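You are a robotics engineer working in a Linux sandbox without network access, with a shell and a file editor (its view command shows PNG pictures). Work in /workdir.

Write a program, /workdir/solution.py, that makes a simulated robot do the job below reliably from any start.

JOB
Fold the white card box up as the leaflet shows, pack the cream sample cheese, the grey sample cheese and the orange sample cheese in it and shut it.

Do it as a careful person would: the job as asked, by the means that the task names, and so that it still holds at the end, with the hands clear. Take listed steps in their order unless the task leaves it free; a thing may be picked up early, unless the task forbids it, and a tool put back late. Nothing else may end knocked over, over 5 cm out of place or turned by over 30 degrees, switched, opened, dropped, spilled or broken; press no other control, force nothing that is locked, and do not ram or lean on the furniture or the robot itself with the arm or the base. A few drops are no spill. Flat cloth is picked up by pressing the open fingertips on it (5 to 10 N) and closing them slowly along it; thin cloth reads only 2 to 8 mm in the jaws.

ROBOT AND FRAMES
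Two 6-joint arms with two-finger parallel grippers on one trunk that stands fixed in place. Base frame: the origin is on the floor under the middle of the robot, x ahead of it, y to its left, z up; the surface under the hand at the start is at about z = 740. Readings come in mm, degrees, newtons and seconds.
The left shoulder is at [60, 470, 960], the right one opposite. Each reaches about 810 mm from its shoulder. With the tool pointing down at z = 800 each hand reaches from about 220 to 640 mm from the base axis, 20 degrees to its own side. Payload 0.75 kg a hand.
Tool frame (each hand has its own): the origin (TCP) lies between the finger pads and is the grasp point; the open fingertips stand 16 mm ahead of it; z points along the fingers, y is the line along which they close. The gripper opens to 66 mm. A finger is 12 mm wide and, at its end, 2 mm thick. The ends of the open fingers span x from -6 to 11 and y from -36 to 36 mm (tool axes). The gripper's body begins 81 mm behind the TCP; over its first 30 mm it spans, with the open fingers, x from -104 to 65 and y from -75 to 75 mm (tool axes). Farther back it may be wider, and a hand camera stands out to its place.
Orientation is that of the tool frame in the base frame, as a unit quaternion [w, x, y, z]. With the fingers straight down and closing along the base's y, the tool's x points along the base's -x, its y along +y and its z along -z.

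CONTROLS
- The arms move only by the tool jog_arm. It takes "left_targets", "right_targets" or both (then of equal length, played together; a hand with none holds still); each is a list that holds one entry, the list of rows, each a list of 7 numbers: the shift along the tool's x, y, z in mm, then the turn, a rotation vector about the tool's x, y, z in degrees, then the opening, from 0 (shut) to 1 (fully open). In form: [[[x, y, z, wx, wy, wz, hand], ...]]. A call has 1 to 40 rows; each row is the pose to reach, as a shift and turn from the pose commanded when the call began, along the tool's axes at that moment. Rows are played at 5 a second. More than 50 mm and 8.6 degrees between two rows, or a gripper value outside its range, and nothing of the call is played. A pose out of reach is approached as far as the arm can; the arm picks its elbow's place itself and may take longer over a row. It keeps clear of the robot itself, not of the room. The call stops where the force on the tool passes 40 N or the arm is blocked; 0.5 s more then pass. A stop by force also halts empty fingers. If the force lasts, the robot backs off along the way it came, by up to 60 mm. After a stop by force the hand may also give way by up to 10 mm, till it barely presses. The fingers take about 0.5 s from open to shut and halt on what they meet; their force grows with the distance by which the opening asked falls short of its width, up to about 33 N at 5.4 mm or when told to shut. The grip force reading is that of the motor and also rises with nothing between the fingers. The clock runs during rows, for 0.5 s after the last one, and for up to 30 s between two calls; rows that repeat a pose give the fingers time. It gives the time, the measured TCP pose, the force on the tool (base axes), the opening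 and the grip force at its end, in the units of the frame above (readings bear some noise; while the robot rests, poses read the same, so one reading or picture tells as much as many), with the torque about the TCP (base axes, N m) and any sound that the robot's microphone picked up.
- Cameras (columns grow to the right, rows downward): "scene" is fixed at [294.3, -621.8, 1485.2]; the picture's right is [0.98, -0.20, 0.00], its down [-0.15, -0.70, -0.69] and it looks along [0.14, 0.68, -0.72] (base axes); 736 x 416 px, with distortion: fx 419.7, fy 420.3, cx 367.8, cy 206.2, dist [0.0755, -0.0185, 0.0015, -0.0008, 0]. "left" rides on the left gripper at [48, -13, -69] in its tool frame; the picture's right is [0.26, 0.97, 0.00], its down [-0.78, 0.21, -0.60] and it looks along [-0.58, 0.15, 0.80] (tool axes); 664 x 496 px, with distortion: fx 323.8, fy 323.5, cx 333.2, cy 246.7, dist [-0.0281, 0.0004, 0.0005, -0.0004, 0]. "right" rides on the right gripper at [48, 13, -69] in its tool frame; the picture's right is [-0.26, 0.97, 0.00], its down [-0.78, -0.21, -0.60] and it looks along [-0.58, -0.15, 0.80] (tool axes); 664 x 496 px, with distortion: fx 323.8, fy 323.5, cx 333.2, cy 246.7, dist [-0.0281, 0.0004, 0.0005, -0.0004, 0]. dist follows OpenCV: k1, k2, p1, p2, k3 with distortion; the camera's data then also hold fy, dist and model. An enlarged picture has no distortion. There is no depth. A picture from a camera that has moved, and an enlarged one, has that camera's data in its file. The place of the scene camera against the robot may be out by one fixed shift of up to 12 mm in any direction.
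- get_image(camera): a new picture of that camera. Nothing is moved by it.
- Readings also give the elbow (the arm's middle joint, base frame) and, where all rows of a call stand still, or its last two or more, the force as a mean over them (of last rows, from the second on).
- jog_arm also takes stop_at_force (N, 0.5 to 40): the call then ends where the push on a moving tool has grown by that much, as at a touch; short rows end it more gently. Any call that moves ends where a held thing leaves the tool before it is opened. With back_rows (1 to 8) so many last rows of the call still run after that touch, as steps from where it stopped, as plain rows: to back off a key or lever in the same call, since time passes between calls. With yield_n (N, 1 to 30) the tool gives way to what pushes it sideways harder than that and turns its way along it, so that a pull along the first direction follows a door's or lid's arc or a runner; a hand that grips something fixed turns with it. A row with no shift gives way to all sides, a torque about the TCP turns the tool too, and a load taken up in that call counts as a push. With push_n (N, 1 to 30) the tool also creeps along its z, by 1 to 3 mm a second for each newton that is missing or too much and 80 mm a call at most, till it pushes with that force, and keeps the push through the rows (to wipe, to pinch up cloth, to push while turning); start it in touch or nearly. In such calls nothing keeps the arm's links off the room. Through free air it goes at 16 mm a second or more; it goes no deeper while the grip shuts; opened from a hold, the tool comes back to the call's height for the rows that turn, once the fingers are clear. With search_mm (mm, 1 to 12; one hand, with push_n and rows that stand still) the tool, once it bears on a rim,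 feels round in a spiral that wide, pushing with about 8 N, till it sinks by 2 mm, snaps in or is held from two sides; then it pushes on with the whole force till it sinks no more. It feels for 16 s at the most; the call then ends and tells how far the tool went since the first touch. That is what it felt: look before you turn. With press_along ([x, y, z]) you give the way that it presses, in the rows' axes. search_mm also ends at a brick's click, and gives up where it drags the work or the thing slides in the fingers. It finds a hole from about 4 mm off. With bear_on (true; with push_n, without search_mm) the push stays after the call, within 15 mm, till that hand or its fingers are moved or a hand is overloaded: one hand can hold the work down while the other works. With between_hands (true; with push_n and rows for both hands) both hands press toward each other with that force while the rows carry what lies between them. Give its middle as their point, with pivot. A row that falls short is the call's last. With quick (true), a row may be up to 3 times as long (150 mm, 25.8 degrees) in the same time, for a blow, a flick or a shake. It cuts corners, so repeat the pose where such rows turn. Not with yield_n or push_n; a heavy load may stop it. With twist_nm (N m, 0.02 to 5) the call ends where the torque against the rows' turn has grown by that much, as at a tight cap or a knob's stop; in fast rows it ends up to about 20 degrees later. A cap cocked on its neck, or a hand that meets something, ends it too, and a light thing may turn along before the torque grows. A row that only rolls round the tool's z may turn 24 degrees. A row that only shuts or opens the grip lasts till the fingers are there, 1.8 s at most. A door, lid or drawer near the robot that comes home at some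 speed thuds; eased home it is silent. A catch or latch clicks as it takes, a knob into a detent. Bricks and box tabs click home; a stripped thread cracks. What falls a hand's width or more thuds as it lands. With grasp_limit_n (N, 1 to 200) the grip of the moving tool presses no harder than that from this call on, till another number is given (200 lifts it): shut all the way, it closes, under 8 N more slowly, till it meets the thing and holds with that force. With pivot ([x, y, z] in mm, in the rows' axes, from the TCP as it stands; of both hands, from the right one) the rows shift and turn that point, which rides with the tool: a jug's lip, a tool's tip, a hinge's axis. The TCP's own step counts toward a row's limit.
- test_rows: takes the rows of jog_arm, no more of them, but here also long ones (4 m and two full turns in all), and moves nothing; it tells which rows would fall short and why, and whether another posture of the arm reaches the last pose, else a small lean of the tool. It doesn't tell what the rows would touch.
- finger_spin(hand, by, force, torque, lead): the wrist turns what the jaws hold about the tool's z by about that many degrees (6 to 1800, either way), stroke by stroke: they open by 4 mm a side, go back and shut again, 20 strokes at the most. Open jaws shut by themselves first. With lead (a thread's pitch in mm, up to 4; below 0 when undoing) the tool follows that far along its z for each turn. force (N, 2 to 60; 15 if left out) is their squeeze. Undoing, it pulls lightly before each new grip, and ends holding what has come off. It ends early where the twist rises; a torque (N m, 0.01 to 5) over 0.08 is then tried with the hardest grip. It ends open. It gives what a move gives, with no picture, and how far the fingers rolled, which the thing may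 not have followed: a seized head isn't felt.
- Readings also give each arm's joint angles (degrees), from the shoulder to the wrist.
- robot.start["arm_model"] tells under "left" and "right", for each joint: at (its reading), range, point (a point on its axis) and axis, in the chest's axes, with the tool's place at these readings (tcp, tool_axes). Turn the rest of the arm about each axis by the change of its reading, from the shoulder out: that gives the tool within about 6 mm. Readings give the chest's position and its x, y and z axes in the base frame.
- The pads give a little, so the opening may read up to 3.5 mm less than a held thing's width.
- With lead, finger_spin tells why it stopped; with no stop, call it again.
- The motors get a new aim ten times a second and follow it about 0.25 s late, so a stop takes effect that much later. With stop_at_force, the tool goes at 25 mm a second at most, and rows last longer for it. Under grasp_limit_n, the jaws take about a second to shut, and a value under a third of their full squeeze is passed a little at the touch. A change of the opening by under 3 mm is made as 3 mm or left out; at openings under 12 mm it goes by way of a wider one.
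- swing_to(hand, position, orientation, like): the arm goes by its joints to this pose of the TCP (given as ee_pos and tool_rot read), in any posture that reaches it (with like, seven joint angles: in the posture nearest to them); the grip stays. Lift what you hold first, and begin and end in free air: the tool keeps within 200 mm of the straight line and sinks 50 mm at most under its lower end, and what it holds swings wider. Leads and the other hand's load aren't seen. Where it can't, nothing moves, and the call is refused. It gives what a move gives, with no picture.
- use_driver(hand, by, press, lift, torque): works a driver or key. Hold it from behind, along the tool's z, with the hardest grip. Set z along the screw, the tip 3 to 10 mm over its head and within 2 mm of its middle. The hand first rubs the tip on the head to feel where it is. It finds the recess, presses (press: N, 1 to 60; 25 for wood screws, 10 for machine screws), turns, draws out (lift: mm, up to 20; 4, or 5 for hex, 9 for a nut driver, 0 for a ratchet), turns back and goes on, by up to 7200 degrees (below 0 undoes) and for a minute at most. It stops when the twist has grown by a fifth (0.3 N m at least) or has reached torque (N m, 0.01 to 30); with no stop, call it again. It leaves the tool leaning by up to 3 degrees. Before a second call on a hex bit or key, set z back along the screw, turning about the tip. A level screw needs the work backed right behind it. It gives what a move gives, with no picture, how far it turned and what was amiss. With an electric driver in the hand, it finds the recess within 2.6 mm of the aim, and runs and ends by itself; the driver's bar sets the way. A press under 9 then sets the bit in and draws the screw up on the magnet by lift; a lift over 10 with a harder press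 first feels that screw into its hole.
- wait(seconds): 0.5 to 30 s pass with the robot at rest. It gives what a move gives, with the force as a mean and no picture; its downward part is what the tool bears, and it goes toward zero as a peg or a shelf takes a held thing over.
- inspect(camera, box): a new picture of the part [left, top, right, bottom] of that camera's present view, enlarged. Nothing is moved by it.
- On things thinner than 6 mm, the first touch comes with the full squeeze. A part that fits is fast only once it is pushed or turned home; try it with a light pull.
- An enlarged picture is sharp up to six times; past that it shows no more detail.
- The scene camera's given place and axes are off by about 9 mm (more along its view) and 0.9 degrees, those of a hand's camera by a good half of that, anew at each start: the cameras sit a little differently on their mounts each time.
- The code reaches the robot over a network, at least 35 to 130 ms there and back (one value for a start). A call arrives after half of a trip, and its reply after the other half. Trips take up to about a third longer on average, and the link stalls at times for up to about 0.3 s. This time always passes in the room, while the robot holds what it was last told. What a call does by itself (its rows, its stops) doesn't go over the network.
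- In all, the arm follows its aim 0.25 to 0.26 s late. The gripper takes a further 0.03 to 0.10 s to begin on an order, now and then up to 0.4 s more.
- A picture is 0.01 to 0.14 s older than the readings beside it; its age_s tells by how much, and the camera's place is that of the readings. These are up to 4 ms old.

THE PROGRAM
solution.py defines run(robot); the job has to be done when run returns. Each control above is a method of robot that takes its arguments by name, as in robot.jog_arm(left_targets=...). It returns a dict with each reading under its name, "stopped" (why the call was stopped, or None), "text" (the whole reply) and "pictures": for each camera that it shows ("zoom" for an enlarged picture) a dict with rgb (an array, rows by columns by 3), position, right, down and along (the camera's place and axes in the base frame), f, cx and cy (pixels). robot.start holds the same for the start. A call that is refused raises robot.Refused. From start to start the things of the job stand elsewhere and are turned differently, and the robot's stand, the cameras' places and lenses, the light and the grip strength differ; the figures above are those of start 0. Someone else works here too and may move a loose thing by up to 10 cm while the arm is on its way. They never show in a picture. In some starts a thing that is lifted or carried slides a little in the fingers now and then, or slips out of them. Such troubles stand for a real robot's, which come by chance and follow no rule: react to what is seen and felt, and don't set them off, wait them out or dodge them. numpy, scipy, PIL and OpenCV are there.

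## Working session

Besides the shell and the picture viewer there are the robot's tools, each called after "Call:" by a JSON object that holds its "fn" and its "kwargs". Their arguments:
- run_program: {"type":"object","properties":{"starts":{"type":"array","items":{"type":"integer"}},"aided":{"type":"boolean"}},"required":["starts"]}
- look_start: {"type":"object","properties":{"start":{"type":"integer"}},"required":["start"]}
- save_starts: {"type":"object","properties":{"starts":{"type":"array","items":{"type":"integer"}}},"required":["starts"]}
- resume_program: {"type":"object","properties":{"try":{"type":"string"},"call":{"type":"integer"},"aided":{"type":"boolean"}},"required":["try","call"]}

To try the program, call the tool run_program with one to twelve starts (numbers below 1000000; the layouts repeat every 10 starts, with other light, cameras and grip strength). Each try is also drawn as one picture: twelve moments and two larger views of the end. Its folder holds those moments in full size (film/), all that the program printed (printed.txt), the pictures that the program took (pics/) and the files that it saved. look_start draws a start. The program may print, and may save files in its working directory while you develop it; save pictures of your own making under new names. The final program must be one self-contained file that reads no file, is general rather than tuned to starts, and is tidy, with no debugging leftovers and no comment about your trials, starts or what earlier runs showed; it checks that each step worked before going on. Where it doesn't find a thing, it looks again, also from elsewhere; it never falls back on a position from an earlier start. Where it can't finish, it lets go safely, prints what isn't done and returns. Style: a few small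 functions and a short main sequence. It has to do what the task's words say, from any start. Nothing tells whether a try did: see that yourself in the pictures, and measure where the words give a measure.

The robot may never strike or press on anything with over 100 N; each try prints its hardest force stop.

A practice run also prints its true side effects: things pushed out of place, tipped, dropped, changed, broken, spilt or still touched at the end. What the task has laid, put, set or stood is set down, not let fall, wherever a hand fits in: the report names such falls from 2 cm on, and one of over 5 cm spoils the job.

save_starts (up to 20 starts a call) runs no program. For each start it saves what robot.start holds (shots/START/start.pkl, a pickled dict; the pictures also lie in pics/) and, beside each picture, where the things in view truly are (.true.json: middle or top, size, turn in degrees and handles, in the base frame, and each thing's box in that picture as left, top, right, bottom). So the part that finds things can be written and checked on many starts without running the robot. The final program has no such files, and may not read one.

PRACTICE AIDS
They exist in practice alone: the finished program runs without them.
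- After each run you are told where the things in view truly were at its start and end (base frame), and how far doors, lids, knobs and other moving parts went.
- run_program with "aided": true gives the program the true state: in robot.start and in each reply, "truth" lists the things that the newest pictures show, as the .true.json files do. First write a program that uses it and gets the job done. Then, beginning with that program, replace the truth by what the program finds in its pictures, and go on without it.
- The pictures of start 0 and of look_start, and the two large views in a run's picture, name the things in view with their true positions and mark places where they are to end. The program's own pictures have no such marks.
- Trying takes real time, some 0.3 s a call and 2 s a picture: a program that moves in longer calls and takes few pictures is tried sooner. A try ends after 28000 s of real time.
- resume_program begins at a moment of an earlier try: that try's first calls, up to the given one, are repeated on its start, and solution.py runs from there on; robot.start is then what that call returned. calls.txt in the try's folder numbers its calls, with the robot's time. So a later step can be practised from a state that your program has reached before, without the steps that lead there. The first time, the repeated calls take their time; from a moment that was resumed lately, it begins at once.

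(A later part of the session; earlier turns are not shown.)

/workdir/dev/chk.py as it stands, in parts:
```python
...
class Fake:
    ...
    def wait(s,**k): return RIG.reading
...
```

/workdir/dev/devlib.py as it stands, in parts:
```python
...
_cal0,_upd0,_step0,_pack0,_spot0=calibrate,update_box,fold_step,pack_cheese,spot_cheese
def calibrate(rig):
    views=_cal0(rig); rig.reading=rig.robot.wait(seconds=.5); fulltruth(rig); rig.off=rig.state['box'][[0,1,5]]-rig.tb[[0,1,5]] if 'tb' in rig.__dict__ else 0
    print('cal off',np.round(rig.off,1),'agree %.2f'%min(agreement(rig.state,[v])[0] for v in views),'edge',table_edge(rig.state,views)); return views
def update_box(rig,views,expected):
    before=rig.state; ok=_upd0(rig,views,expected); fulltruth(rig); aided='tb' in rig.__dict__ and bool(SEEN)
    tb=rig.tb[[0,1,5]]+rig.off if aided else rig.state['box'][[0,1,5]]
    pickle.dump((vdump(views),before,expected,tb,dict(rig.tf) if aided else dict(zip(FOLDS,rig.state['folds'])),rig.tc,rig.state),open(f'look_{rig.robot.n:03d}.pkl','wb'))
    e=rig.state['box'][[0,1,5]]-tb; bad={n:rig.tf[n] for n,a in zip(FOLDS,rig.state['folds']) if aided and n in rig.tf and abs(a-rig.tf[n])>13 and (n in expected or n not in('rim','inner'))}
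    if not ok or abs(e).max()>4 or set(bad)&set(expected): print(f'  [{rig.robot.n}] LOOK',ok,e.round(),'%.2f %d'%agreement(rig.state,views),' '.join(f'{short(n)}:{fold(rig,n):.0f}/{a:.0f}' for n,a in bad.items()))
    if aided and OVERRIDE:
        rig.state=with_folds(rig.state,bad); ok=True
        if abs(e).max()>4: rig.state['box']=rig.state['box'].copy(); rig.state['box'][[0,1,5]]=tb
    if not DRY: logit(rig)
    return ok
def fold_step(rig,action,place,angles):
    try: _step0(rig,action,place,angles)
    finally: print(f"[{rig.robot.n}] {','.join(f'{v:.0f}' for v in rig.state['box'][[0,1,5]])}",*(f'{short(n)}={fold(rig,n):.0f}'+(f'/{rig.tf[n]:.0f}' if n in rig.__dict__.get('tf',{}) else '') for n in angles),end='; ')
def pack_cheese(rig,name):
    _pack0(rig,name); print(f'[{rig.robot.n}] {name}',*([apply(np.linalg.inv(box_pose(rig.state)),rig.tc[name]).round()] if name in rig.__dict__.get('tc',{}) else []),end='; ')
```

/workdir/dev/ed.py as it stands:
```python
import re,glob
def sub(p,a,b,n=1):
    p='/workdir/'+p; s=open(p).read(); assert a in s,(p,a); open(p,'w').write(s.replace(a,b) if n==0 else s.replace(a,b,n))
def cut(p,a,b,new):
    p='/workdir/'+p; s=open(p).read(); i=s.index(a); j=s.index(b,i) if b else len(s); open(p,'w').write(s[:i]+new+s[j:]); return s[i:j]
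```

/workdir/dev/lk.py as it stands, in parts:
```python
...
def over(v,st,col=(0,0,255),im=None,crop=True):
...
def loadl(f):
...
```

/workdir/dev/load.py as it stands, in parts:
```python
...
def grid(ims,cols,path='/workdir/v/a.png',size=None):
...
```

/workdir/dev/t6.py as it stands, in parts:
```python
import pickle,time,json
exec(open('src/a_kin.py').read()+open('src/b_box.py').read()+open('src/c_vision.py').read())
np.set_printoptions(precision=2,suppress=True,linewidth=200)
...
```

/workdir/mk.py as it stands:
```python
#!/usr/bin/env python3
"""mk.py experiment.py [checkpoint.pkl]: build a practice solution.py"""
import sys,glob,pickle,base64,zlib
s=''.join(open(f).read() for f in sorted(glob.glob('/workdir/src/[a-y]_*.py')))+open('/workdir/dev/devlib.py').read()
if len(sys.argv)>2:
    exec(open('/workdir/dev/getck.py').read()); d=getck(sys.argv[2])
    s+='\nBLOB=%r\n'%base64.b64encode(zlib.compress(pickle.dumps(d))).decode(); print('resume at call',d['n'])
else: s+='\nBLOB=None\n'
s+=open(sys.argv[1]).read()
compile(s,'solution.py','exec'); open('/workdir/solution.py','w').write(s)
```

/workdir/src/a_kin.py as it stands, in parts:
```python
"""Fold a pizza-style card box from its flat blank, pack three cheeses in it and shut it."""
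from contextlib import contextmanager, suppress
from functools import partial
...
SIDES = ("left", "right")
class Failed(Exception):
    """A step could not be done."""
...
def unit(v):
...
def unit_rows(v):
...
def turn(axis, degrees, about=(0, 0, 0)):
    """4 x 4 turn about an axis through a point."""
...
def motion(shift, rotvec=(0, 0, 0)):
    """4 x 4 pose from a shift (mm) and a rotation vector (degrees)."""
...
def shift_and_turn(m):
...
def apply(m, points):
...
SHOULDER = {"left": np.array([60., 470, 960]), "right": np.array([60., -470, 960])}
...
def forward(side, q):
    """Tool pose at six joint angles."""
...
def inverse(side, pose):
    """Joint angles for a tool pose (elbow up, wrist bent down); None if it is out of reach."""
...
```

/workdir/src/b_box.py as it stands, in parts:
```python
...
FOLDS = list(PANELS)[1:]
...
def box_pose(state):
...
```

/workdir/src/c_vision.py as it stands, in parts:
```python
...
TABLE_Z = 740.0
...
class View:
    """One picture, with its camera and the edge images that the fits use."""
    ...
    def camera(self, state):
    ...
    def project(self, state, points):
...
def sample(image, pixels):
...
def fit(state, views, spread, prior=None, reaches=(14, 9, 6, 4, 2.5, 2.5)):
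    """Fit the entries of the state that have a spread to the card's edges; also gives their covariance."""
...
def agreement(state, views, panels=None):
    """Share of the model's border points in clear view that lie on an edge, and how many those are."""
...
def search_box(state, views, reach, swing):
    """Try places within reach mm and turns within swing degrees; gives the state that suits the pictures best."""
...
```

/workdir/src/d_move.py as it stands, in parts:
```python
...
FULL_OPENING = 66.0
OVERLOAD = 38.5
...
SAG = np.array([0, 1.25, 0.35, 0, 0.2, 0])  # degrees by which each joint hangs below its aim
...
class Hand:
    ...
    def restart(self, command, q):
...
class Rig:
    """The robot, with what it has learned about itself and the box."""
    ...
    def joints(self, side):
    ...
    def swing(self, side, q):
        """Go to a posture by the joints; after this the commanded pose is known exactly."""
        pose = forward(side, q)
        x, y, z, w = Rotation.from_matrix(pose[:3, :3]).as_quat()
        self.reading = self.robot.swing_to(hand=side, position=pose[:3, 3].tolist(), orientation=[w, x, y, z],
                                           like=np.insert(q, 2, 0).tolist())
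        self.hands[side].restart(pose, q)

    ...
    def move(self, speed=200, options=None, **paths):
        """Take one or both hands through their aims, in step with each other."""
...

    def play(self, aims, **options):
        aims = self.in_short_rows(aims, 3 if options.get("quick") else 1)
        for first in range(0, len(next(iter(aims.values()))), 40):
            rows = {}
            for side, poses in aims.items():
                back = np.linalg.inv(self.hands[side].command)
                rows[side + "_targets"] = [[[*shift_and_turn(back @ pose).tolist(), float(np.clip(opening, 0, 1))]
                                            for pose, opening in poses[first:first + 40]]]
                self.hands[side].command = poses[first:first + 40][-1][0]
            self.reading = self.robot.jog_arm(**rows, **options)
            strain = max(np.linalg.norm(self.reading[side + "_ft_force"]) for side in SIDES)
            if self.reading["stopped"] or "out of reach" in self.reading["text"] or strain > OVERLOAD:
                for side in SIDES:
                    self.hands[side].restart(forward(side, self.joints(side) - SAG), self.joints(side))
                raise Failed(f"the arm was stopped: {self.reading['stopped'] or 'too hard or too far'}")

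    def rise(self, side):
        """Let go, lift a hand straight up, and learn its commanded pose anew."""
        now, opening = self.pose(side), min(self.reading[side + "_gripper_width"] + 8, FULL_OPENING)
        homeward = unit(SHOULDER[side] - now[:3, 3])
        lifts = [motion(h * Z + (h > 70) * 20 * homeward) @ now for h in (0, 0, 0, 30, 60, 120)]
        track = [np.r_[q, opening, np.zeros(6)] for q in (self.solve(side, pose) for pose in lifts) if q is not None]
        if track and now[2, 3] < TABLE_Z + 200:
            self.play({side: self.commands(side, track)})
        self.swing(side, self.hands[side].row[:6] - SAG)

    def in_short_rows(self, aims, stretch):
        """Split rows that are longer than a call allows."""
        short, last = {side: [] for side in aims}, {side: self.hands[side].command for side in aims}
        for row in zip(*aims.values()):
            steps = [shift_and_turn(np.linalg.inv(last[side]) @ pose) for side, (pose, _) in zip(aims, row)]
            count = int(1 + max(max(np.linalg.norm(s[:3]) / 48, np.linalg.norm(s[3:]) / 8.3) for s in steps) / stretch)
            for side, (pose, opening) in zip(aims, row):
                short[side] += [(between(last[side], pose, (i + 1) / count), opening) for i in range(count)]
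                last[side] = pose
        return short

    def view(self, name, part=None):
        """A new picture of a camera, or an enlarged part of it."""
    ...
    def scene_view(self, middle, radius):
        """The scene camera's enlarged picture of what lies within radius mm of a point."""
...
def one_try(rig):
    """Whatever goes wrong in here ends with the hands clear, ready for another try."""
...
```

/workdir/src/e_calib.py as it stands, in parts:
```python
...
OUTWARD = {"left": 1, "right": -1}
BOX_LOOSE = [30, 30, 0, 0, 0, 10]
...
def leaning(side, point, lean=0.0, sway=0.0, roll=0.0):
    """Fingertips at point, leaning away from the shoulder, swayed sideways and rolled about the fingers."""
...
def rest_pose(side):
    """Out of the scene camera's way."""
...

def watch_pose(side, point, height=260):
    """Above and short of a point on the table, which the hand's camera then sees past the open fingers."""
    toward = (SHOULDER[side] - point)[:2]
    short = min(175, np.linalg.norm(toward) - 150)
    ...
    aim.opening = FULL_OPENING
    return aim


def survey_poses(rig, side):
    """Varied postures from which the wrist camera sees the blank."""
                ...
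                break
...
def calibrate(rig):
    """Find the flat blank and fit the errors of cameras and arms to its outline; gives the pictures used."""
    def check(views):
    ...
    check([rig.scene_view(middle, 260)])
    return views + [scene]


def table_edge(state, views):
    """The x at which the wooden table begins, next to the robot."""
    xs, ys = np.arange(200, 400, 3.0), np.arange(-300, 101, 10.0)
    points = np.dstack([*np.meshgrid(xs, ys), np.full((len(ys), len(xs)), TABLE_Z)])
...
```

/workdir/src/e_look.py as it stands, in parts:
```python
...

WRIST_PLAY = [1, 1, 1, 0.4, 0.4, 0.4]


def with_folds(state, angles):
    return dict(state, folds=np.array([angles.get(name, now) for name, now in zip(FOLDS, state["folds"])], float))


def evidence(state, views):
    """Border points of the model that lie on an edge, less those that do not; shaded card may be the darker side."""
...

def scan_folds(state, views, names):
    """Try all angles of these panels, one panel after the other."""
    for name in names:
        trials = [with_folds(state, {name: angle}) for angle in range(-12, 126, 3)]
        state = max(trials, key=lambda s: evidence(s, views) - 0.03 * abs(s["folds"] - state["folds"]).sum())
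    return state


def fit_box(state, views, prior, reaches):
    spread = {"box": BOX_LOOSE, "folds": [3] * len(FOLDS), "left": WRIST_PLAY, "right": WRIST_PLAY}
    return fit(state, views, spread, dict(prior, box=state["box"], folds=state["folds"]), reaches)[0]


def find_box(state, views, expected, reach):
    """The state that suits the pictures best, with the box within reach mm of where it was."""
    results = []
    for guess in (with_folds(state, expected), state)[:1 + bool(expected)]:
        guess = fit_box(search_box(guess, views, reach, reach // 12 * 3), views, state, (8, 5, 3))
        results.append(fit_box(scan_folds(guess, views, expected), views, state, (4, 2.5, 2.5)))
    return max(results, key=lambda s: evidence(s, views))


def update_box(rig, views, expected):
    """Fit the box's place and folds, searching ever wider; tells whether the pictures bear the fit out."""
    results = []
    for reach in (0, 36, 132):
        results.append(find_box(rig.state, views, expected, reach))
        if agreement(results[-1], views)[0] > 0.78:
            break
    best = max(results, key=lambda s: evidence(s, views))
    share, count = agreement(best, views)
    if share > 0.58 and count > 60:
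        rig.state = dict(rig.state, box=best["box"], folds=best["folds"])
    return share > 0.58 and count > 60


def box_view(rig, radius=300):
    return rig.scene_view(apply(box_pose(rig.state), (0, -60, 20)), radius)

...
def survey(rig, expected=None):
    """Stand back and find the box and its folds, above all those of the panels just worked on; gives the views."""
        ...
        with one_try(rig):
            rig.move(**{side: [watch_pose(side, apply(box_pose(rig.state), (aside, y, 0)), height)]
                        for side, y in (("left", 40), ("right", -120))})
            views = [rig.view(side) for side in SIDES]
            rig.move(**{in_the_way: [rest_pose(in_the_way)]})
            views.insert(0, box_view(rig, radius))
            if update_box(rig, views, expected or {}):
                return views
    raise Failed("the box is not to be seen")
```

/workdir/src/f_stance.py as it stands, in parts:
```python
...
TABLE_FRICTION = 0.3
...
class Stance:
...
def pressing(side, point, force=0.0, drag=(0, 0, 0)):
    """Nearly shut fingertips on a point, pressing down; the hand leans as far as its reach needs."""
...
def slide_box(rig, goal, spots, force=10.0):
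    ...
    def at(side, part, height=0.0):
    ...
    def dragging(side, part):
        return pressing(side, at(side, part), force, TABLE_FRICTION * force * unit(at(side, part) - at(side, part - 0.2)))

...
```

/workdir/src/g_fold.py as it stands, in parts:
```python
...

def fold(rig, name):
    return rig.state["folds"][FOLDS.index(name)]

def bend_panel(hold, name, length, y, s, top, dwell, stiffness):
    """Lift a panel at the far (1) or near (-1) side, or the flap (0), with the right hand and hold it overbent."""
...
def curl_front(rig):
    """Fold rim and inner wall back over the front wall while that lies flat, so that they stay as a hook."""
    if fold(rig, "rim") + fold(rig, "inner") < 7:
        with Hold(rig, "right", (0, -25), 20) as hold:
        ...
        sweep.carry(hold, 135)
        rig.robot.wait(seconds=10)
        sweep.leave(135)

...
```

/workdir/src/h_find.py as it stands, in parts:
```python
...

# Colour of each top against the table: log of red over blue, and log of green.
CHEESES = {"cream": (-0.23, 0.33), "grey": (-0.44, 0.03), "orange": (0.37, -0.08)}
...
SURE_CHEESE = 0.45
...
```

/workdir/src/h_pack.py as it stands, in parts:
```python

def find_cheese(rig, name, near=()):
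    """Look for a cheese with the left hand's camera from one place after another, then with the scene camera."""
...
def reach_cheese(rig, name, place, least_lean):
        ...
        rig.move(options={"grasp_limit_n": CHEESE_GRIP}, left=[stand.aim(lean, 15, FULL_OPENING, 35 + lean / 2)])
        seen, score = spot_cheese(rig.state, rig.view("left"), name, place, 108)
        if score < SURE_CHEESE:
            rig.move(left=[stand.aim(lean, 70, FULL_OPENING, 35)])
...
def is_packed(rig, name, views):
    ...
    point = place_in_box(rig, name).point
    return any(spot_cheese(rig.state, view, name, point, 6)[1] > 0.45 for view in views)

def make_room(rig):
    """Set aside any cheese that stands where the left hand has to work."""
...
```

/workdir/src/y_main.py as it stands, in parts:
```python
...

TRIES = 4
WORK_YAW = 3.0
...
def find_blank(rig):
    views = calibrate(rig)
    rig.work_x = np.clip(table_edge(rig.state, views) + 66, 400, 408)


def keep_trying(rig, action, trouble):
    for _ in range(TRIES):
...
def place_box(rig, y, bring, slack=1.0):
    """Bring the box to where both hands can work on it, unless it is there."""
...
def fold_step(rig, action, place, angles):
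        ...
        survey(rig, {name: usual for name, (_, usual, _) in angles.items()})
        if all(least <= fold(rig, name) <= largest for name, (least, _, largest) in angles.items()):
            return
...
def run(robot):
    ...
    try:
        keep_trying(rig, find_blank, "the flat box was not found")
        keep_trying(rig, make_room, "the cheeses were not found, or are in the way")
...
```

```bash
cd /workdir && cat > /tmp/e.py <<'E'
exec(open('/workdir/dev/ed.py').read())
cut('src/h_find.py','# Colour of each top',None,'''# Colour of each top against the table (log of red over blue, log of green), and the score that proves a cheese.
CHEESES = {"cream": (-0.23, 0.33), "grey": (-0.44, 0.03), "orange": (0.37, -0.08)}
SURE = {"cream": 0.45, "grey": 0.69, "orange": 0.45}
CHEESE_MIDDLE = 18.0


def cheese_score(state, view, name, places, gap):
    """For each place, how well the top has a cheese's colour, times the share of its outline that stands out."""
    sight = unit_rows(places - view.camera(state)[:3, 3])[:, None]
    across, angles = unit_rows(np.cross(sight, X)), np.radians(np.arange(0, 360, 12))[:, None]
    out = np.cos(angles) * across + np.sin(angles) * np.cross(sight, across)
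    ring = unit_rows(out * (1, 1, 0))
    rim = places[:, None] + 18 * ring + 10 * np.sign(out) * Z + 8 * out
    colour = cv2.GaussianBlur(np.dstack([view.wood, np.log(view.rgb[..., 1] + 20)]), (0, 0), 1.2)
    colour -= np.median(colour[view.wood > 0.35], 0) + CHEESES[name]
    pixels = [view.project(state, p) for p in (places[:, None] + 9 * ring + 18 * Z, rim - gap * out, rim + gap * out)]
    top, inner, outer = (sample(colour, p) for p in pixels)
    like = np.exp(-((np.median(top, 1) / (0.15, 0.26)) ** 2).sum(1) ** 2)
    contrast = np.tanh(np.linalg.norm((inner - outer) * (1, 0.4), axis=2) / 0.17) * np.exp(-(inner[..., 0] / 0.3) ** 2)
    seen = sample(view.clear, pixels[1]) * sample(view.clear, pixels[2])
    return like * (contrast * seen * (inner[..., 1] > -1.2)).sum(1) / np.maximum(seen.sum(1), 0.7 * len(angles))


def spot_cheese(state, view, name, middle, reach):
    """The best place for a cheese within reach mm of a point, and how sure that is (1 is sure enough)."""
    for reach, step, gap in ((reach, 6, 6), (6, 1, 2)):
        steps = np.arange(-reach, reach + 0.1, step)
        places = np.array([(middle[0] + x, middle[1] + y, TABLE_Z + CHEESE_MIDDLE) for x in steps for y in steps])
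        middle = places[cheese_score(state, view, name, places, gap).argmax()]
    return middle - CHEESE_MIDDLE * Z, cheese_score(state, view, name, middle[None], 4)[0] / SURE[name]


def find_cheese(rig, name, near=()):
    """Look for a cheese with the left hand's camera from one place after another, then with the scene camera."""
    sightings = []
    for x, y in (*near, (420, 260), (590, 250), (520, 80), (330, 90), (520, 400)):
        rig.move(left=[watch_pose("left", np.array([x, y, TABLE_Z]))])
        sightings.append(spot_cheese(rig.state, rig.view("left"), name, (x, y), 180))
        place, sure = max(sightings, key=lambda sighting: sighting[1])
        if sure > (1.15 if len(sightings) < 3 else 1):
            return place
    rig.move(**{side: [rest_pose(side)] for side in SIDES})
    place, sure = spot_cheese(rig.state, rig.scene_view(np.array([500, 130, TABLE_Z]), 330), name, (500, 130), 300)
    if sure < 1:
        raise Failed(f"the {name} cheese is not to be seen")
    return place
''')
cut('src/h_pack.py','def find_cheese','# ----','') if 'def find_cheese' in open('/workdir/src/h_pack.py').read() else 0
sub('src/h_pack.py','''        seen, score = spot_cheese(rig.state, rig.view("left"), name, place, 108)
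        if score < SURE_CHEESE:''','''        seen, sure = spot_cheese(rig.state, rig.view("left"), name, place, 108)
        if sure < 1:''')
sub('src/h_pack.py','point, 6)[1] > 0.45 for','point, 6)[1] > 0.8 for')
# looking
cut('src/e_calib.py','def watch_pose','def survey_poses','''def watch_pose(side, point, height=260, swerve=0):
    """Above and short of a point on the table, or swerved round it, with the hand's camera looking at it."""
    toward = (SHOULDER[side] - point) * (1, 1, 0)
    short = min(175, np.linalg.norm(toward) - 150)
    for angle in np.linspace(swerve, 0, 5):
        back = apply(turn(Z, -OUTWARD[side] * angle), short * unit(toward))
        aim = leaning(side, np.r_[(point + back)[:2], TABLE_Z + height], short / 5 - 21, 0, OUTWARD[side] * angle * 1.25)
        if inverse(side, motion(-20 * unit(toward)) @ aim.pose) is not None:
            break
    aim.opening = FULL_OPENING
    return aim


''')
cut('src/e_calib.py','\n\ndef table_edge',None,'')
sub('src/e_calib.py','; gives the pictures used."""','."""')
sub('src/e_calib.py','    return views + [scene]\n','')
cut('src/e_look.py','def scan_folds','def box_view','''def scan_folds(state, views, names):
    """Try all angles of these panels, one panel after the other, and take those that suit the pictures far better."""
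    for name in names:
        best = max((with_folds(state, {name: angle}) for angle in range(0, 121, 3)), key=lambda s: evidence(s, views))
        if evidence(best, views) > evidence(state, views) + DOUBT:
            state = best
    return state


def fit_box(state, views, prior, reaches):
    spread = {"box": BOX_LOOSE, "folds": [3] * len(FOLDS), "left": WRIST_PLAY, "right": WRIST_PLAY}
    return fit(state, views, spread, dict(prior, box=state["box"], folds=state["folds"]), reaches)[0]


def find_box(state, views, expected, reach):
    """The state that suits the pictures best, with the box within reach mm of where it was."""
    guesses = [fit_box(search_box(guess, views, reach, reach // 12 * 3), views, state, (8, 5, 3, 2.5))
               for guess in (with_folds(state, expected), state)[:1 + bool(expected)]]
    best = max(guesses, key=lambda s: evidence(s, views))
    return fit_box(scan_folds(best, views, expected), views, state, (4, 2.5))


def update_box(rig, views, expected):
    """Fit the box's place and the folds expected to change, searching ever wider; tells whether that worked."""
    results = []
    for reach in (0, 36, 132):
        results.append(find_box(rig.state, views, expected, reach))
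        if agreement(results[-1], views)[0] > 0.76:
            break
    best = max(results, key=lambda s: evidence(s, views))
    share, count = agreement(best, views)
    if share < 0.58 or count < 60:
        return False
    rig.state = with_folds(dict(rig.state, box=best["box"]), {name: fold(best, name) for name in expected})
    return True


''')
sub('src/e_look.py','''WRIST_PLAY = [1, 1, 1, 0.4, 0.4, 0.4]

''','''WRIST_PLAY = [1, 1, 1, 0.4, 0.4, 0.4]
DOUBT = 35.0  # evidence that a fold needs to be believed at an unexpected angle


def fold(state, name):
    return state["folds"][FOLDS.index(name)]

''')
cut('src/g_fold.py','def fold(rig','def bend_panel','')
for p in ('src/g_fold.py','src/i_shut.py'): sub(p,'fold(rig, "','fold(rig.state, "',0)
sub('src/g_fold.py','fold(rig, name)','fold(rig.state, name)')
cut('src/e_look.py','''            rig.move(**{side: [watch_pose''','''            rig.move(**{in_the_way''','''            views = []
            for swerve in (55, 0):
                rig.move(**{side: [watch_pose(side, apply(box_pose(rig.state), (aside, y, 0)), height, swerve)]
                            for side, y in (("left", 40), ("right", -120))})
                views += [rig.view(side) for side in SIDES]
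''')
sub('src/i_shut.py','''    rig.robot.wait(seconds=10)
''','''    rig.state = with_folds(rig.state, {"flap": 85})
    rig.robot.wait(seconds=10)
''')
# main
cut('src/y_main.py','TRIES = 4','def keep_trying','''TRIES = 6
WORK_X, WORK_YAW = 402.0, 3.0

# Where the box lies for a step (its y), and how it is brought there.
FLAT = (-75, partial(slide_box, spots={"left": (0, 50), "right": (0, -200)}))
HOOKED = (-75, partial(slide_box, spots={"left": (0, -25), "right": (0, -230)}))
LOCKED = (35, drag_box)

# What to do, where, the usual angles of its panels afterwards, and the range that their sum has to lie in.
FOLDING = (
    *((partial(raise_side, s=s), FLAT, {("side", s): 86}, (76, 105)) for s in (1, -1)),
    *((partial(turn_back_ear, s=s), FLAT, {("back ear", s): 90}, (75, 115)) for s in (-1, 1)),
    *((partial(turn_front_ear, s=s), FLAT, {("front ear", s): 82}, (68, 110)) for s in (-1, 1)),
    (curl_front, FLAT, {"rim": 63, "inner": 12}, (50, 125)),
    (lift_front, HOOKED, {"front": 49}, (28, 95)),
    (close_front, HOOKED, {"front": 89, "rim": 90, "inner": 90}, (252, 295)),
    *((partial(bend_wing, s=s), LOCKED, {("wing", s): 94}, (83, 120)) for s in (1, -1)),
    (bend_flap, LOCKED, {"flap": 56}, (35, 85)),
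    (raise_back, LOCKED, {"back": 40}, (22, 95)),
)
SHUTTING = (shut_lid, LOCKED, {"back": 88, "lid": 94}, (178, 192))


''')
sub('src/y_main.py','rig.work_x','WORK_X',0)
sub('src/y_main.py','keep_trying(rig, find_blank,','keep_trying(rig, calibrate,')
cut('src/y_main.py','def fold_step','def pack_cheese','''def fold_step(rig, action, place, usual, limits):
    for attempt in range(TRIES):
        with one_try(rig):
            place_box(rig, *place, 0.7 if attempt else 1)
            action(rig)
        survey(rig, usual)
        if limits[0] <= sum(fold(rig.state, name) for name in usual) <= limits[1]:
            return
    raise Failed(f"these panels are not folded: {list(usual)}")


''')
# sliding
sub('src/f_stance.py','''        return pressing(side, at(side, part), force, TABLE_FRICTION * force * unit(at(side, part) - at(side, part - 0.2)))''',
'''        way = unit(at(side, part + 0.2) - at(side, part))
        digging = way @ unit(at(side, part) - SHOULDER[side])
        return pressing(side, at(side, part), force * (1 - 0.35 * digging), TABLE_FRICTION * force * way)''')
# playing
cut('src/d_move.py','    def play(','    def rise','''    def play(self, aims, **options):
        """Send commanded poses in calls of 40 rows; card that slips out of a loose grip is no reason to stop."""
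        aims = self.in_short_rows(aims)
        rows, done = {}, 40
        for side, poses in aims.items():
            back = np.linalg.inv(self.hands[side].command)
            rows[side + "_targets"] = [[[*shift_and_turn(back @ pose).tolist(), float(np.clip(opening, 0, 1))]
                                        for pose, opening in poses[:done]]]
            self.hands[side].command = poses[:done][-1][0]
        self.reading = self.robot.jog_arm(**rows, **options)
        stop = self.reading["stopped"]
        strain = max(np.linalg.norm(self.reading[side + "_ft_force"]) for side in SIDES)
        if stop and "left the tool" in stop and strain < OVERLOAD:
            done = int(re.search(r"row (\\d+)", stop)[1]) - 1 if "row" in stop else done - 1
            for side in aims:
                self.hands[side].command = forward(side, self.joints(side) - SAG)
        elif stop or "out of reach" in self.reading["text"] or strain > OVERLOAD:
            for side in SIDES:
                self.hands[side].restart(forward(side, self.joints(side) - SAG), self.joints(side))
            raise Failed(f"the arm was stopped: {stop or 'too hard or too far'}")
        if len(poses) > done:
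            self.play({side: poses[done:] for side, poses in aims.items()}, **options)

''')
sub('src/d_move.py','def in_short_rows(self, aims, stretch)','def in_short_rows(self, aims)')
sub('src/d_move.py',' for s in steps) / stretch)',' for s in steps))')
sub('src/a_kin.py','from contextlib','import re\nfrom contextlib')
# devlib
sub('dev/devlib.py',"views=_cal0(rig); rig.reading","_cal0(rig); rig.reading")
sub('dev/devlib.py',""",'agree %.2f'%min(agreement(rig.state,[v])[0] for v in views),'edge',table_edge(rig.state,views)); return views""",")")
sub('dev/devlib.py',"def fold_step(rig,action,place,angles):\n    try: _step0(rig,action,place,angles)","def fold_step(rig,action,place,angles,lim):\n    try: _step0(rig,action,place,angles,lim)")
sub('dev/devlib.py',"fold(rig,n)","fold(rig.state,n)",0)
sub('dev/devlib.py',"abs(a-rig.tf[n])>13 and (n in expected or n not in('rim','inner'))","abs(a-rig.tf[n])>13 and n in expected")
E
python3 /tmp/e.py; grep -n "quick" src/*.py; cat dev/chk.py dev/t25.py
```

```text
#!/usr/bin/env python3
"""chk.py experiment.py [ck.pkl]: dry run with clearance checks; shot(rig) draws."""
exec(open('/workdir/dev/load.py').read()); exec(open('/workdir/dev/body.py').read())
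from scipy.spatial import ConvexHull
SHOTS=[]
def hulls(side,pose,opening):
    out=[]
    for lo,hi in (((-20,-75,-100),(20,75,-68)),((-38,-22,-130),(20,22,-80)),((-62,-10,-125),(-38,10,-105)),((20,-22,-92),(60,22,-68)),((-30,-28,-225),(25,28,-130))):
        out.append(apply(pose,_box(lo,hi,999)))
    out.append(apply(pose@motion((-88,0,-110),(0,27,0)),_box((-23,-25,-14),(23,25,14),999)))
    for f in fingers(opening):
        out.append(apply(pose,f[f[:,2]>-35])); out.append(apply(pose,f[f[:,2]<-31]))
    q=inverse(side,pose)
    if q is not None:
        a=arm_pts(side,q); out+=[a[:len(_FA)],a[len(_FA):]]
    return out
def draw(state,hands,tag='',views=((-90,0),(180,0),(180,89.9)),scale=1.15,size=(430,380),mid=None):
    tris=[]
    for side,(pose,op) in hands.items():
        for P in hulls(side,pose,op):
            for s in ConvexHull(P,qhull_options='QJ').simplices: tris.append((P[s],(200,120,60) if side=='left' else (60,90,210)))
    for name,m in panel_poses(state['folds'],box_pose(state)).items():
        o=np.array(PANELS[name][3],float); o=apply(m,np.c_[o,np.zeros(len(o))]); c=o.mean(0)
        col=(235,235,235) if name in('floor','lid') else (150,230,230) if 'ear' in str(name) else (170,225,170) if isinstance(name,tuple) else (220,190,230)
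        for a,b in zip(o,np.roll(o,-1,0)): tris.append((np.array([a,b,c]),col))
    ims=[]; mid=apply(box_pose(state),(0,0,70) if mid is None else mid)
    for az,el in views:
        az,el=np.radians([az,el]); e=np.array([np.cos(az)*np.cos(el),np.sin(az)*np.cos(el),np.sin(el)]); r=unit(np.cross(Z,e)); u=np.cross(e,r)
        W,H=size; im=np.full((H,W,3),255,np.uint8); zb=np.full((H,W),-1e9)
        pr=lambda P: np.c_[W/2+(P-mid)@r*scale,H/2-(P-mid)@u*scale,(P-mid)@e]
        for T,col in tris:
            p=pr(T); n=np.cross(T[1]-T[0],T[2]-T[0]); 
            if np.linalg.norm(n)<1e-3: continue
            n=unit(n); sh=.55+.45*abs(n@unit(e+.5*u+.3*r))
            lo=np.clip(np.floor(p[:,:2].min(0))-1,0,(W,H)).astype(int); hi=np.clip(np.ceil(p[:,:2].max(0))+2,0,(W,H)).astype(int)
            if (hi<=lo).any(): continue
            m=np.zeros((hi[1]-lo[1],hi[0]-lo[0]),np.uint8); cv2.fillConvexPoly(m,np.round((p[:,:2]-lo)*16).astype(np.int32),1,8,4)
            yy,xx=np.nonzero(m); yy+=lo[1]; xx+=lo[0]
            if abs(n@e)>.03: co=np.linalg.solve(np.c_[p[:,:2],np.ones(3)],p[:,2]); z=np.clip(co[0]*xx+co[1]*yy+co[2],p[:,2].min(),p[:,2].max())
            else: z=np.full(len(xx),p[:,2].max()); sh=.3
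            k=z>zb[yy,xx]; zb[yy[k],xx[k]]=z[k]; im[yy[k],xx[k]]=np.array(col)*sh
        if el<.01: y=int(pr(np.array([[0,0,740.]]))[0,1]); cv2.line(im,(0,y+1),(W,y+1),(60,140,190),1)
        cv2.putText(im,f'{tag} az{np.degrees(az):.0f}',(3,12),0,.4,(0,0,0)); ims.append(im)
    return ims
def panel_gaps(state,P):
    """least distance from points to each panel's faces"""
    out={}
    for name,m in panel_poses(state['folds'],box_pose(state)).items():
        L=apply(np.linalg.inv(m),P); hull=cv2.convexHull(np.float32(PANELS[name][3]))[:,0]
        d=np.max([(L[:,:2]-a)@unit([b[1]-a[1],a[0]-b[0]]) for a,b in zip(hull,np.roll(hull,-1,0))],0)
        out[name]=(np.hypot(np.maximum(d,0),np.maximum(abs(L[:,2])-0,0))-1.5).min()
    return out
class Fake:
    Refused=Exception
    def __init__(s): s.start={'t':0}
    def wait(s,**k): return RIG.reading
def shot(rig,tag='',**k): SHOTS.extend(draw(rig.state,{h:(rig.goal(h),rig.hands[h].row[6]) for h in SIDES},tag,**k))
LOW=[]; TR={}; STAT={}
def _aims(self,side,track):
    TR[side]=track; h=self.hands[side]; h.row=track[-1]; self.reading[side+'_gripper_width']=50; self.reading[side+'_finger_force']=9; return track
def _play(self,aims,**kw):
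    global RIG; RIG=self
    n=len(next(iter(aims.values()))); self.reading['t']+=n/5+.6; self.robot.n+=1+(n-1)//40
    for i in range(n):
        parts={}
        for h in SIDES:
            row=TR[h][i] if h in aims else self.hands[h].row; e=self.state[h+' arm']
            parts[h]=hand_parts(h,motion(e[6:])@forward(h,row[:6]+e[:6]),row[6])
            if h in aims:
                for k,v in (('stand',stand_gap(parts[h])),('table',min(parts[h][k][:,2].min() for k in('body','arm'))-740),('q4',abs(row[4])),('q5',175-abs(row[5])),('q3',175-abs(row[3])),('q1',90-row[1])):
                    STAT[h[0]+k]=min(STAT.get(h[0]+k,1e9),v)
        for h in aims:
            P=np.vstack(list(parts[h].values())); P=P[P[:,2]<785]
            LOW.append(P)
            if len(P): STAT['-ymax']=min(STAT.get('-ymax',1e9),-P[:,1].max() if P[:,1].max()>130 else 99); STAT['-xmax']=min(STAT.get('-xmax',1e9),-P[:,0].max() if P[:,0].max()>540 else 99)
        g=gap(*parts.values()); STAT['hh']=min(STAT.get('hh',1e9),g)
        if g<20 and os.environ.get('HH'):
            import traceback; print('  hh %.0f'%g,i,n,[f.name+':'+str(f.lineno) for f in traceback.extract_stack()[-4:-2]])
def tell(rig,tag=''):
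    s=f'{tag:12s} t={rig.reading["t"]:.0f} '+' '.join(f'{k}={v:.0f}' for k,v in STAT.items() if v<30); STAT.clear()
    for h in SIDES:
        for k,P in hand_parts(h,rig.goal(h),rig.hands[h].row[6]).items():
            g={short(n) if not isinstance(n,str) else n:v for n,v in panel_gaps(rig.state,P).items() if v<6}
            if g: s+=f' |{h[0]}.{k} '+','.join(f'{n}:{v:.0f}' for n,v in g.items())
    print(s)
Rig.commands=_aims; Rig.play=_play; Rig.pose=Rig.goal
def snap(*a,**k): pass
def checkpoint(*a): pass
def relocate(*a,**k): pass
DRY=True
def update_box(rig,views,expected): rig.state=with_folds(rig.state,expected); return True
Rig.view=Rig.scene_view=lambda *a:None
def spot_cheese(st,v,name,mid,reach): return np.r_[mid[:2],740.],1
def felt_lid_angle(*a): return LIDA
LIDA=154
def let_go(rig): pass
if __name__=='__main__':
    BLOB=None
    if len(sys.argv)>2:
        exec(open('/workdir/dev/getck.py').read()); d=getck(sys.argv[2]); BLOB=base64.b64encode(zlib.compress(pickle.dumps(d)))
    exec(open(sys.argv[1]).read())
    try: run(Fake())
    except Failed as e: print('FAILED',e)
    if SHOTS: grid(SHOTS,3)
def main(rig):
    rig.work_x=400; rig.state['box'][[0,1,5]]=440,-20,8; tell(rig,'start')
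    for step in FOLDING[:7]: _step0(rig,*step); tell(rig,str(list(step[2]))[:14])
    for f in (0,48):
        setf(rig,'front',f); rig.state['box'][[0,1,5]]=420,-60,-6; place_box(rig,*HOOKED); tell(rig,'hooked')
    setf(rig,'front',0)
    for step in FOLDING[7:]: _step0(rig,*step); tell(rig,str(list(step[2]))[:14])
    for n,p in zip(CHEESES,((682,186),(295,308),(400,250))):
        find_cheese(rig,n,[p]); tell(rig,'find'); carry_cheese(rig,n,np.r_[p,740.],place_in_box(rig,n)); survey(rig); tell(rig,n)
    for p in ((400, 250), (590, 250), (520, 80), (330, 90), (520, 400),(295,308),(260,380)): find_cheese(rig,n,[p]); tell(rig,str(p))
    _step0(rig,*SHUTTING); tell(rig,'shut')
```

```bash
cd /workdir && cat > /tmp/e.py <<'E'
exec(open('/workdir/dev/ed.py').read())
sub('src/d_move.py','''int(re.search(r"row (\\d+)", stop)[1]) - 1 if "row" in stop else done - 1''','''min([done, *map(int, re.findall(r"row (\\d+)", stop))])''')
sub('src/d_move.py','''        pose = forward(side, q)
        x, y, z, w''','''        pose = forward(side, q - SAG)
        x, y, z, w''')
sub('src/d_move.py','self.swing(side, self.hands[side].row[:6] - SAG)','self.swing(side, self.hands[side].row[:6])')
sub('src/e_look.py','''            rig.move(**{in_the_way: [rest_pose(in_the_way)]})
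''','''            rig.move(**{in_the_way: [rest_pose(in_the_way)]})
            for side in SIDES:
                rig.swing(side, rig.hands[side].row[:6])
''')
sub('dev/chk.py','Rig.commands=_aims','Rig.swing=lambda *a:None; Rig.commands=_aims')
sub('dev/chk.py',"np.r_[mid[:2],740.],1","np.r_[mid[:2],740.],2")
sub('dev/t25.py',"rig.work_x=400; ","")
E
python3 /tmp/e.py; HH=1 python3 dev/chk.py dev/t25.py 23:40 | cut -c1-150
cat > dev/t35.py <<'E'
exec(open('/workdir/dev/lk.py').read())
vs,st,ex,true,tc,after=loadl('runs/059_start7/look_205.pkl'); ims=[]
for sw in (55,0):
  for v,(side,y) in zip(vs[1:],(("left", 40), ("right", -120))):
    a=watch_pose(side,apply(box_pose(true),(0,y,0)),260,sw); old=forward(side,v.q); cam=np.linalg.inv(old)@v.pose
    q=inverse(side,a.pose); v2=View(side,v.lens,q); v2.pose=a.pose@cam; print(side,sw,q.round(),apply(np.linalg.inv(box_pose(true)),v2.pose[:3,3]).round())
    im=np.dstack([v.clear*200]*3).astype(np.uint8); ims.append(over(v2,true,im=im))
grid(ims,2)
E
python3 dev/t35.py
```

```text
start        t=72 
[('side', 1)] t=137 rq4=19 rq5=28 -xmax=-577
[('side', -1)] t=182 rstand=23 rq4=25 rq5=20
[('back ear',  t=218 
[('back ear',  t=253 -xmax=-557
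[('front ear', t=282 lstand=18 lq4=21
[('front ear', t=310 
  hh 19 2 6 ['pry_up:882', 'against:860']
['rim', 'inner t=357 hh=19 -ymax=-177 lq1=23
hooked       t=375 lq4=21 rq4=18
hooked       t=392 lq4=21 rq4=18
['front']    t=430 hh=26 -ymax=-181 ltable=22 lq4=24
['front', 'rim t=489 -ymax=-152 lq1=27
[('wing', 1)] t=557 lq5=23 lq1=27 -ymax=-133 -xmax=-575 rq4=24
  hh 19 1 8 ['pry_up:878', 'against:860']
  hh 18 2 8 ['pry_up:878', 'against:860']
  hh 18 3 8 ['pry_up:878', 'against:860']
  hh 18 4 8 ['pry_up:878', 'against:860']
  hh 18 5 8 ['pry_up:878', 'against:860']
  hh 18 6 8 ['pry_up:878', 'against:860']
  hh 18 7 8 ['pry_up:878', 'against:860']
  hh 18 0 5 ['pry_up:882', 'against:860']
  hh 18 1 5 ['pry_up:882', 'against:860']
  hh 18 2 5 ['pry_up:882', 'against:860']
[('wing', -1)] t=604 lq5=23 lq1=27 hh=18 rq4=18
  hh 18 6 8 ['pry_up:878', 'against:860']
  hh 18 7 8 ['pry_up:878', 'against:860']
  hh 18 0 5 ['pry_up:882', 'against:860']
  hh 19 1 5 ['pry_up:882', 'against:860']
  hh 11 2 5 ['pry_up:882', 'against:860']
['flap']     t=648 lq5=23 lq1=27 hh=11
['back']     t=687 
find         t=689 
cream        t=714 lq1=26 -ymax=-253 -xmax=-704
find         t=716 
grey         t=740 lq4=22 lq1=27 -ymax=-358
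find         t=741 
orange       t=765 -ymax=-301
(400, 250)   t=766 
(590, 250)   t=768 
(520, 80)    t=769 
(330, 90)    t=771 
(520, 400)   t=773 
(295, 308)   t=775 
(260, 380)   t=776 
shut         t=808 ltable=25 rtable=20 -ymax=-296
left 55 [ 39.  25.  65.  -0.  76. -68.] [ 41. 265. 335.]
right 55 [ 17.  -5. 106.  -0.  66. -68.] [ -20. -346.  334.]
left 0 [55.  6. 92.  0. 68.  0.] [-152.  225.  331.]
right 0 [ 39. -24. 124.  -0.  67.   0.] [-193. -264.  330.]
```

View /workdir/v/a.png

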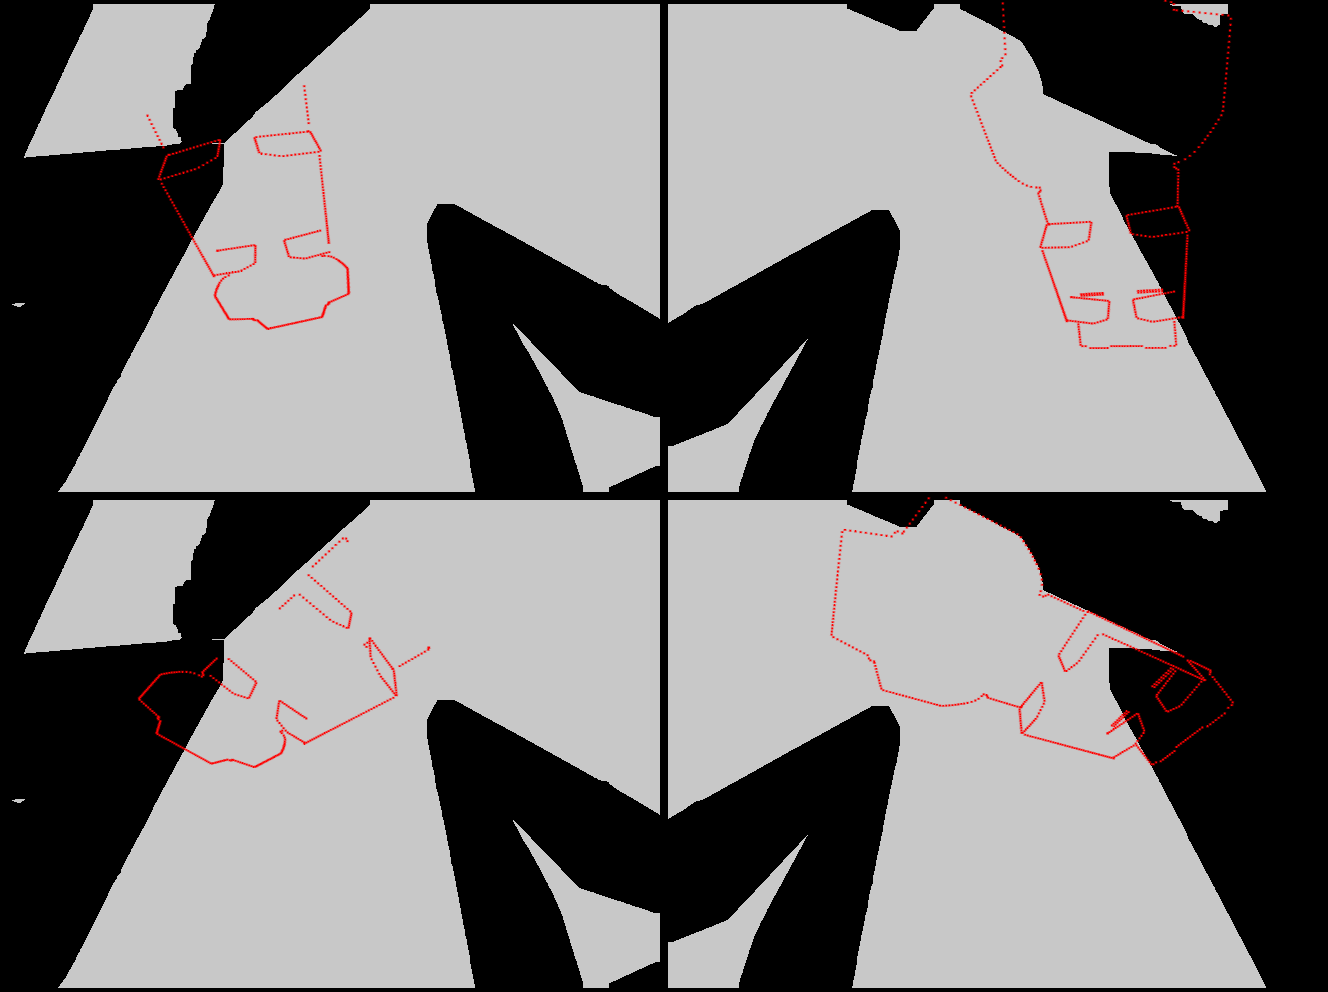

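```bash
cd /workdir && sed -i 's/OUTWARD\[side\] \* angle \* 1.25/OUTWARD[side] * angle * 1.45/' src/e_calib.py && sed -i 's/for swerve in (55, 0)/for swerve in (60, 0)/' src/e_look.py && cat > dev/f3.py <<'E'
def main(rig):
    calibrate(rig); make_room(rig); survey(rig); fold_step(rig,*FOLDING[0])
E
./mk.py dev/f3.py
```

```text
(no output)
```

Call:
{"fn": "run_program", "kwargs": {"starts": [3], "aided": true}}

```text
start 3: the program ran to its end; ended at 214 s after 122 calls; force stops 0; side effects: none; picture: runs/060_start3/film.png
truly, at the start (base frame, mm): white card box middle [489.0, -54.0, 741.0], turned 177.0 degrees; cream sample cheese middle [584.0, 215.0, 759.0], turned 175.0 degrees; white card box inside top [489.0, -56.0, 743.0], turned 177.0 degrees; grey sample cheese middle [468.0, 230.0, 758.0], turned -5.0 degrees; orange sample cheese middle [588.0, 322.0, 757.0], turned 119.0 degrees; white card box right side middle [388.0, -49.0, 741.0], turned to -0.0 degrees (shut 90.0, open 0.0); white card box right front ear middle [394.0, 59.0, 741.0], turned to -0.0 degrees (shut 90.0, open 0.0); white card box right back ear middle [382.0, -154.0, 741.0], turned to 0.0 degrees (shut 90.0, open 0.0); white card box front wall middle [495.0, 52.0, 741.0], turned to -0.0 degrees (shut 90.0, open 0.0); white card box inner wall middle [498.0, 107.0, 741.0], turned to 0.0 degrees (shut 90.0, open 0.0); white card box back wall middle [483.0, -160.0, 741.0], turned to -0.0 degrees (shut 90.0, open 0.0); white card box wall top middle [496.0, 80.0, 741.0], turned to -0.0 degrees (shut 90.0, open 0.0); white card box right lid wing middle [387.0, -259.0, 741.0], turned to 0.0 degrees (shut 90.0, open 0.0); white card box lid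 middle [478.0, -261.0, 741.0], turned to 0.0 degrees (shut 90.0, open 0.0); white card box left side middle [590.0, -60.0, 741.0], turned to -0.0 degrees (shut 90.0, open 0.0); white card box left front ear middle [596.0, 48.0, 741.0], turned to -0.0 degrees (shut 90.0, open 0.0)
truly, at the end (base frame, mm): white card box middle [395.0, -78.0, 741.0], turned 176.0 degrees; cream sample cheese middle [584.0, 215.0, 759.0], turned 175.0 degrees; white card box inside top [395.0, -79.0, 743.0], turned 176.0 degrees; grey sample cheese middle [468.0, 230.0, 758.0], turned -5.0 degrees; orange sample cheese middle [588.0, 322.0, 757.0], turned 119.0 degrees; white card box right front ear middle [303.0, 37.0, 742.0], turned to 0.2 degrees (shut 90.0, open 0.0); white card box inner wall middle [407.0, 84.0, 742.0], turned to 0.0 degrees (shut 90.0, open 0.0); white card box wall top middle [405.0, 56.0, 742.0], turned to 0.0 degrees (shut 90.0, open 0.0); white card box front wall middle [403.0, 28.0, 742.0], turned to 0.1 degrees (shut 90.0, open 0.0); white card box left front ear middle [482.0, 24.0, 766.0], turned to -0.2 degrees (shut 90.0, open 0.0); white card box right side middle [294.0, -70.0, 742.0], turned to 0.3 degrees (shut 90.0, open 0.0); white card box left side middle [474.0, -84.0, 766.0], turned to 84.1 degrees (shut 90.0, open 0.0); white card box lid flap middle [372.0, -380.0, 742.0], turned to 0.1 degrees (shut 90.0, open 0.0); white card box right back ear middle [287.0, -175.0, 742.0], turned to 0.4 degrees (shut 90.0, open 0.0); white card box back wall middle [387.0, -184.0, 741.0], turned to 0.0 degrees (shut 90.0, open 0.0); white card box left back ear middle [466.0, -189.0, 766.0], turned to -0.2 degrees (shut 90.0, open 0.0)
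truly, parts that move: white card box right side turns from 90 (shut) to 0 (open) degrees: -0 at the start, -0 to 0.4 on the way, 0.3 at the end; white card box right front ear turns from 90 (shut) to 0 (open) degrees: -0 at the start, -0 to 0.2 on the way, 0.2 at the end; white card box right back ear turns from 90 (shut) to 0 (open) degrees: 0 at the start, 0 to 0.4 on the way, 0.4 at the end; white card box front wall turns from 90 (shut) to 0 (open) degrees: -0 at the start, -0 to 0.1 on the way, 0.1 at the end; white card box inner wall turns from 90 (shut) to 0 (open) degrees: 0 at the start, 0 to 0 on the way, 0 at the end; white card box back wall turns from 90 (shut) to 0 (open) degrees: -0 at the start, -0 to 0.2 on the way, 0 at the end; white card box wall top turns from 90 (shut) to 0 (open) degrees: -0 at the start, -0 to -0 on the way, 0 at the end; white card box right lid wing turns from 90 (shut) to 0 (open) degrees: 0 at the start, 0 to 0.4 on the way, 0.4 at the end
cal off [4.9 0.4 0.3]
[122] 400,-78,-4 s+=85/84;
```

```bash
cd /workdir && echo "" > dev/f0.py && ./mk.py dev/f0.py && cp -r src old/src_ctx8b
```

```text
(no output)
```

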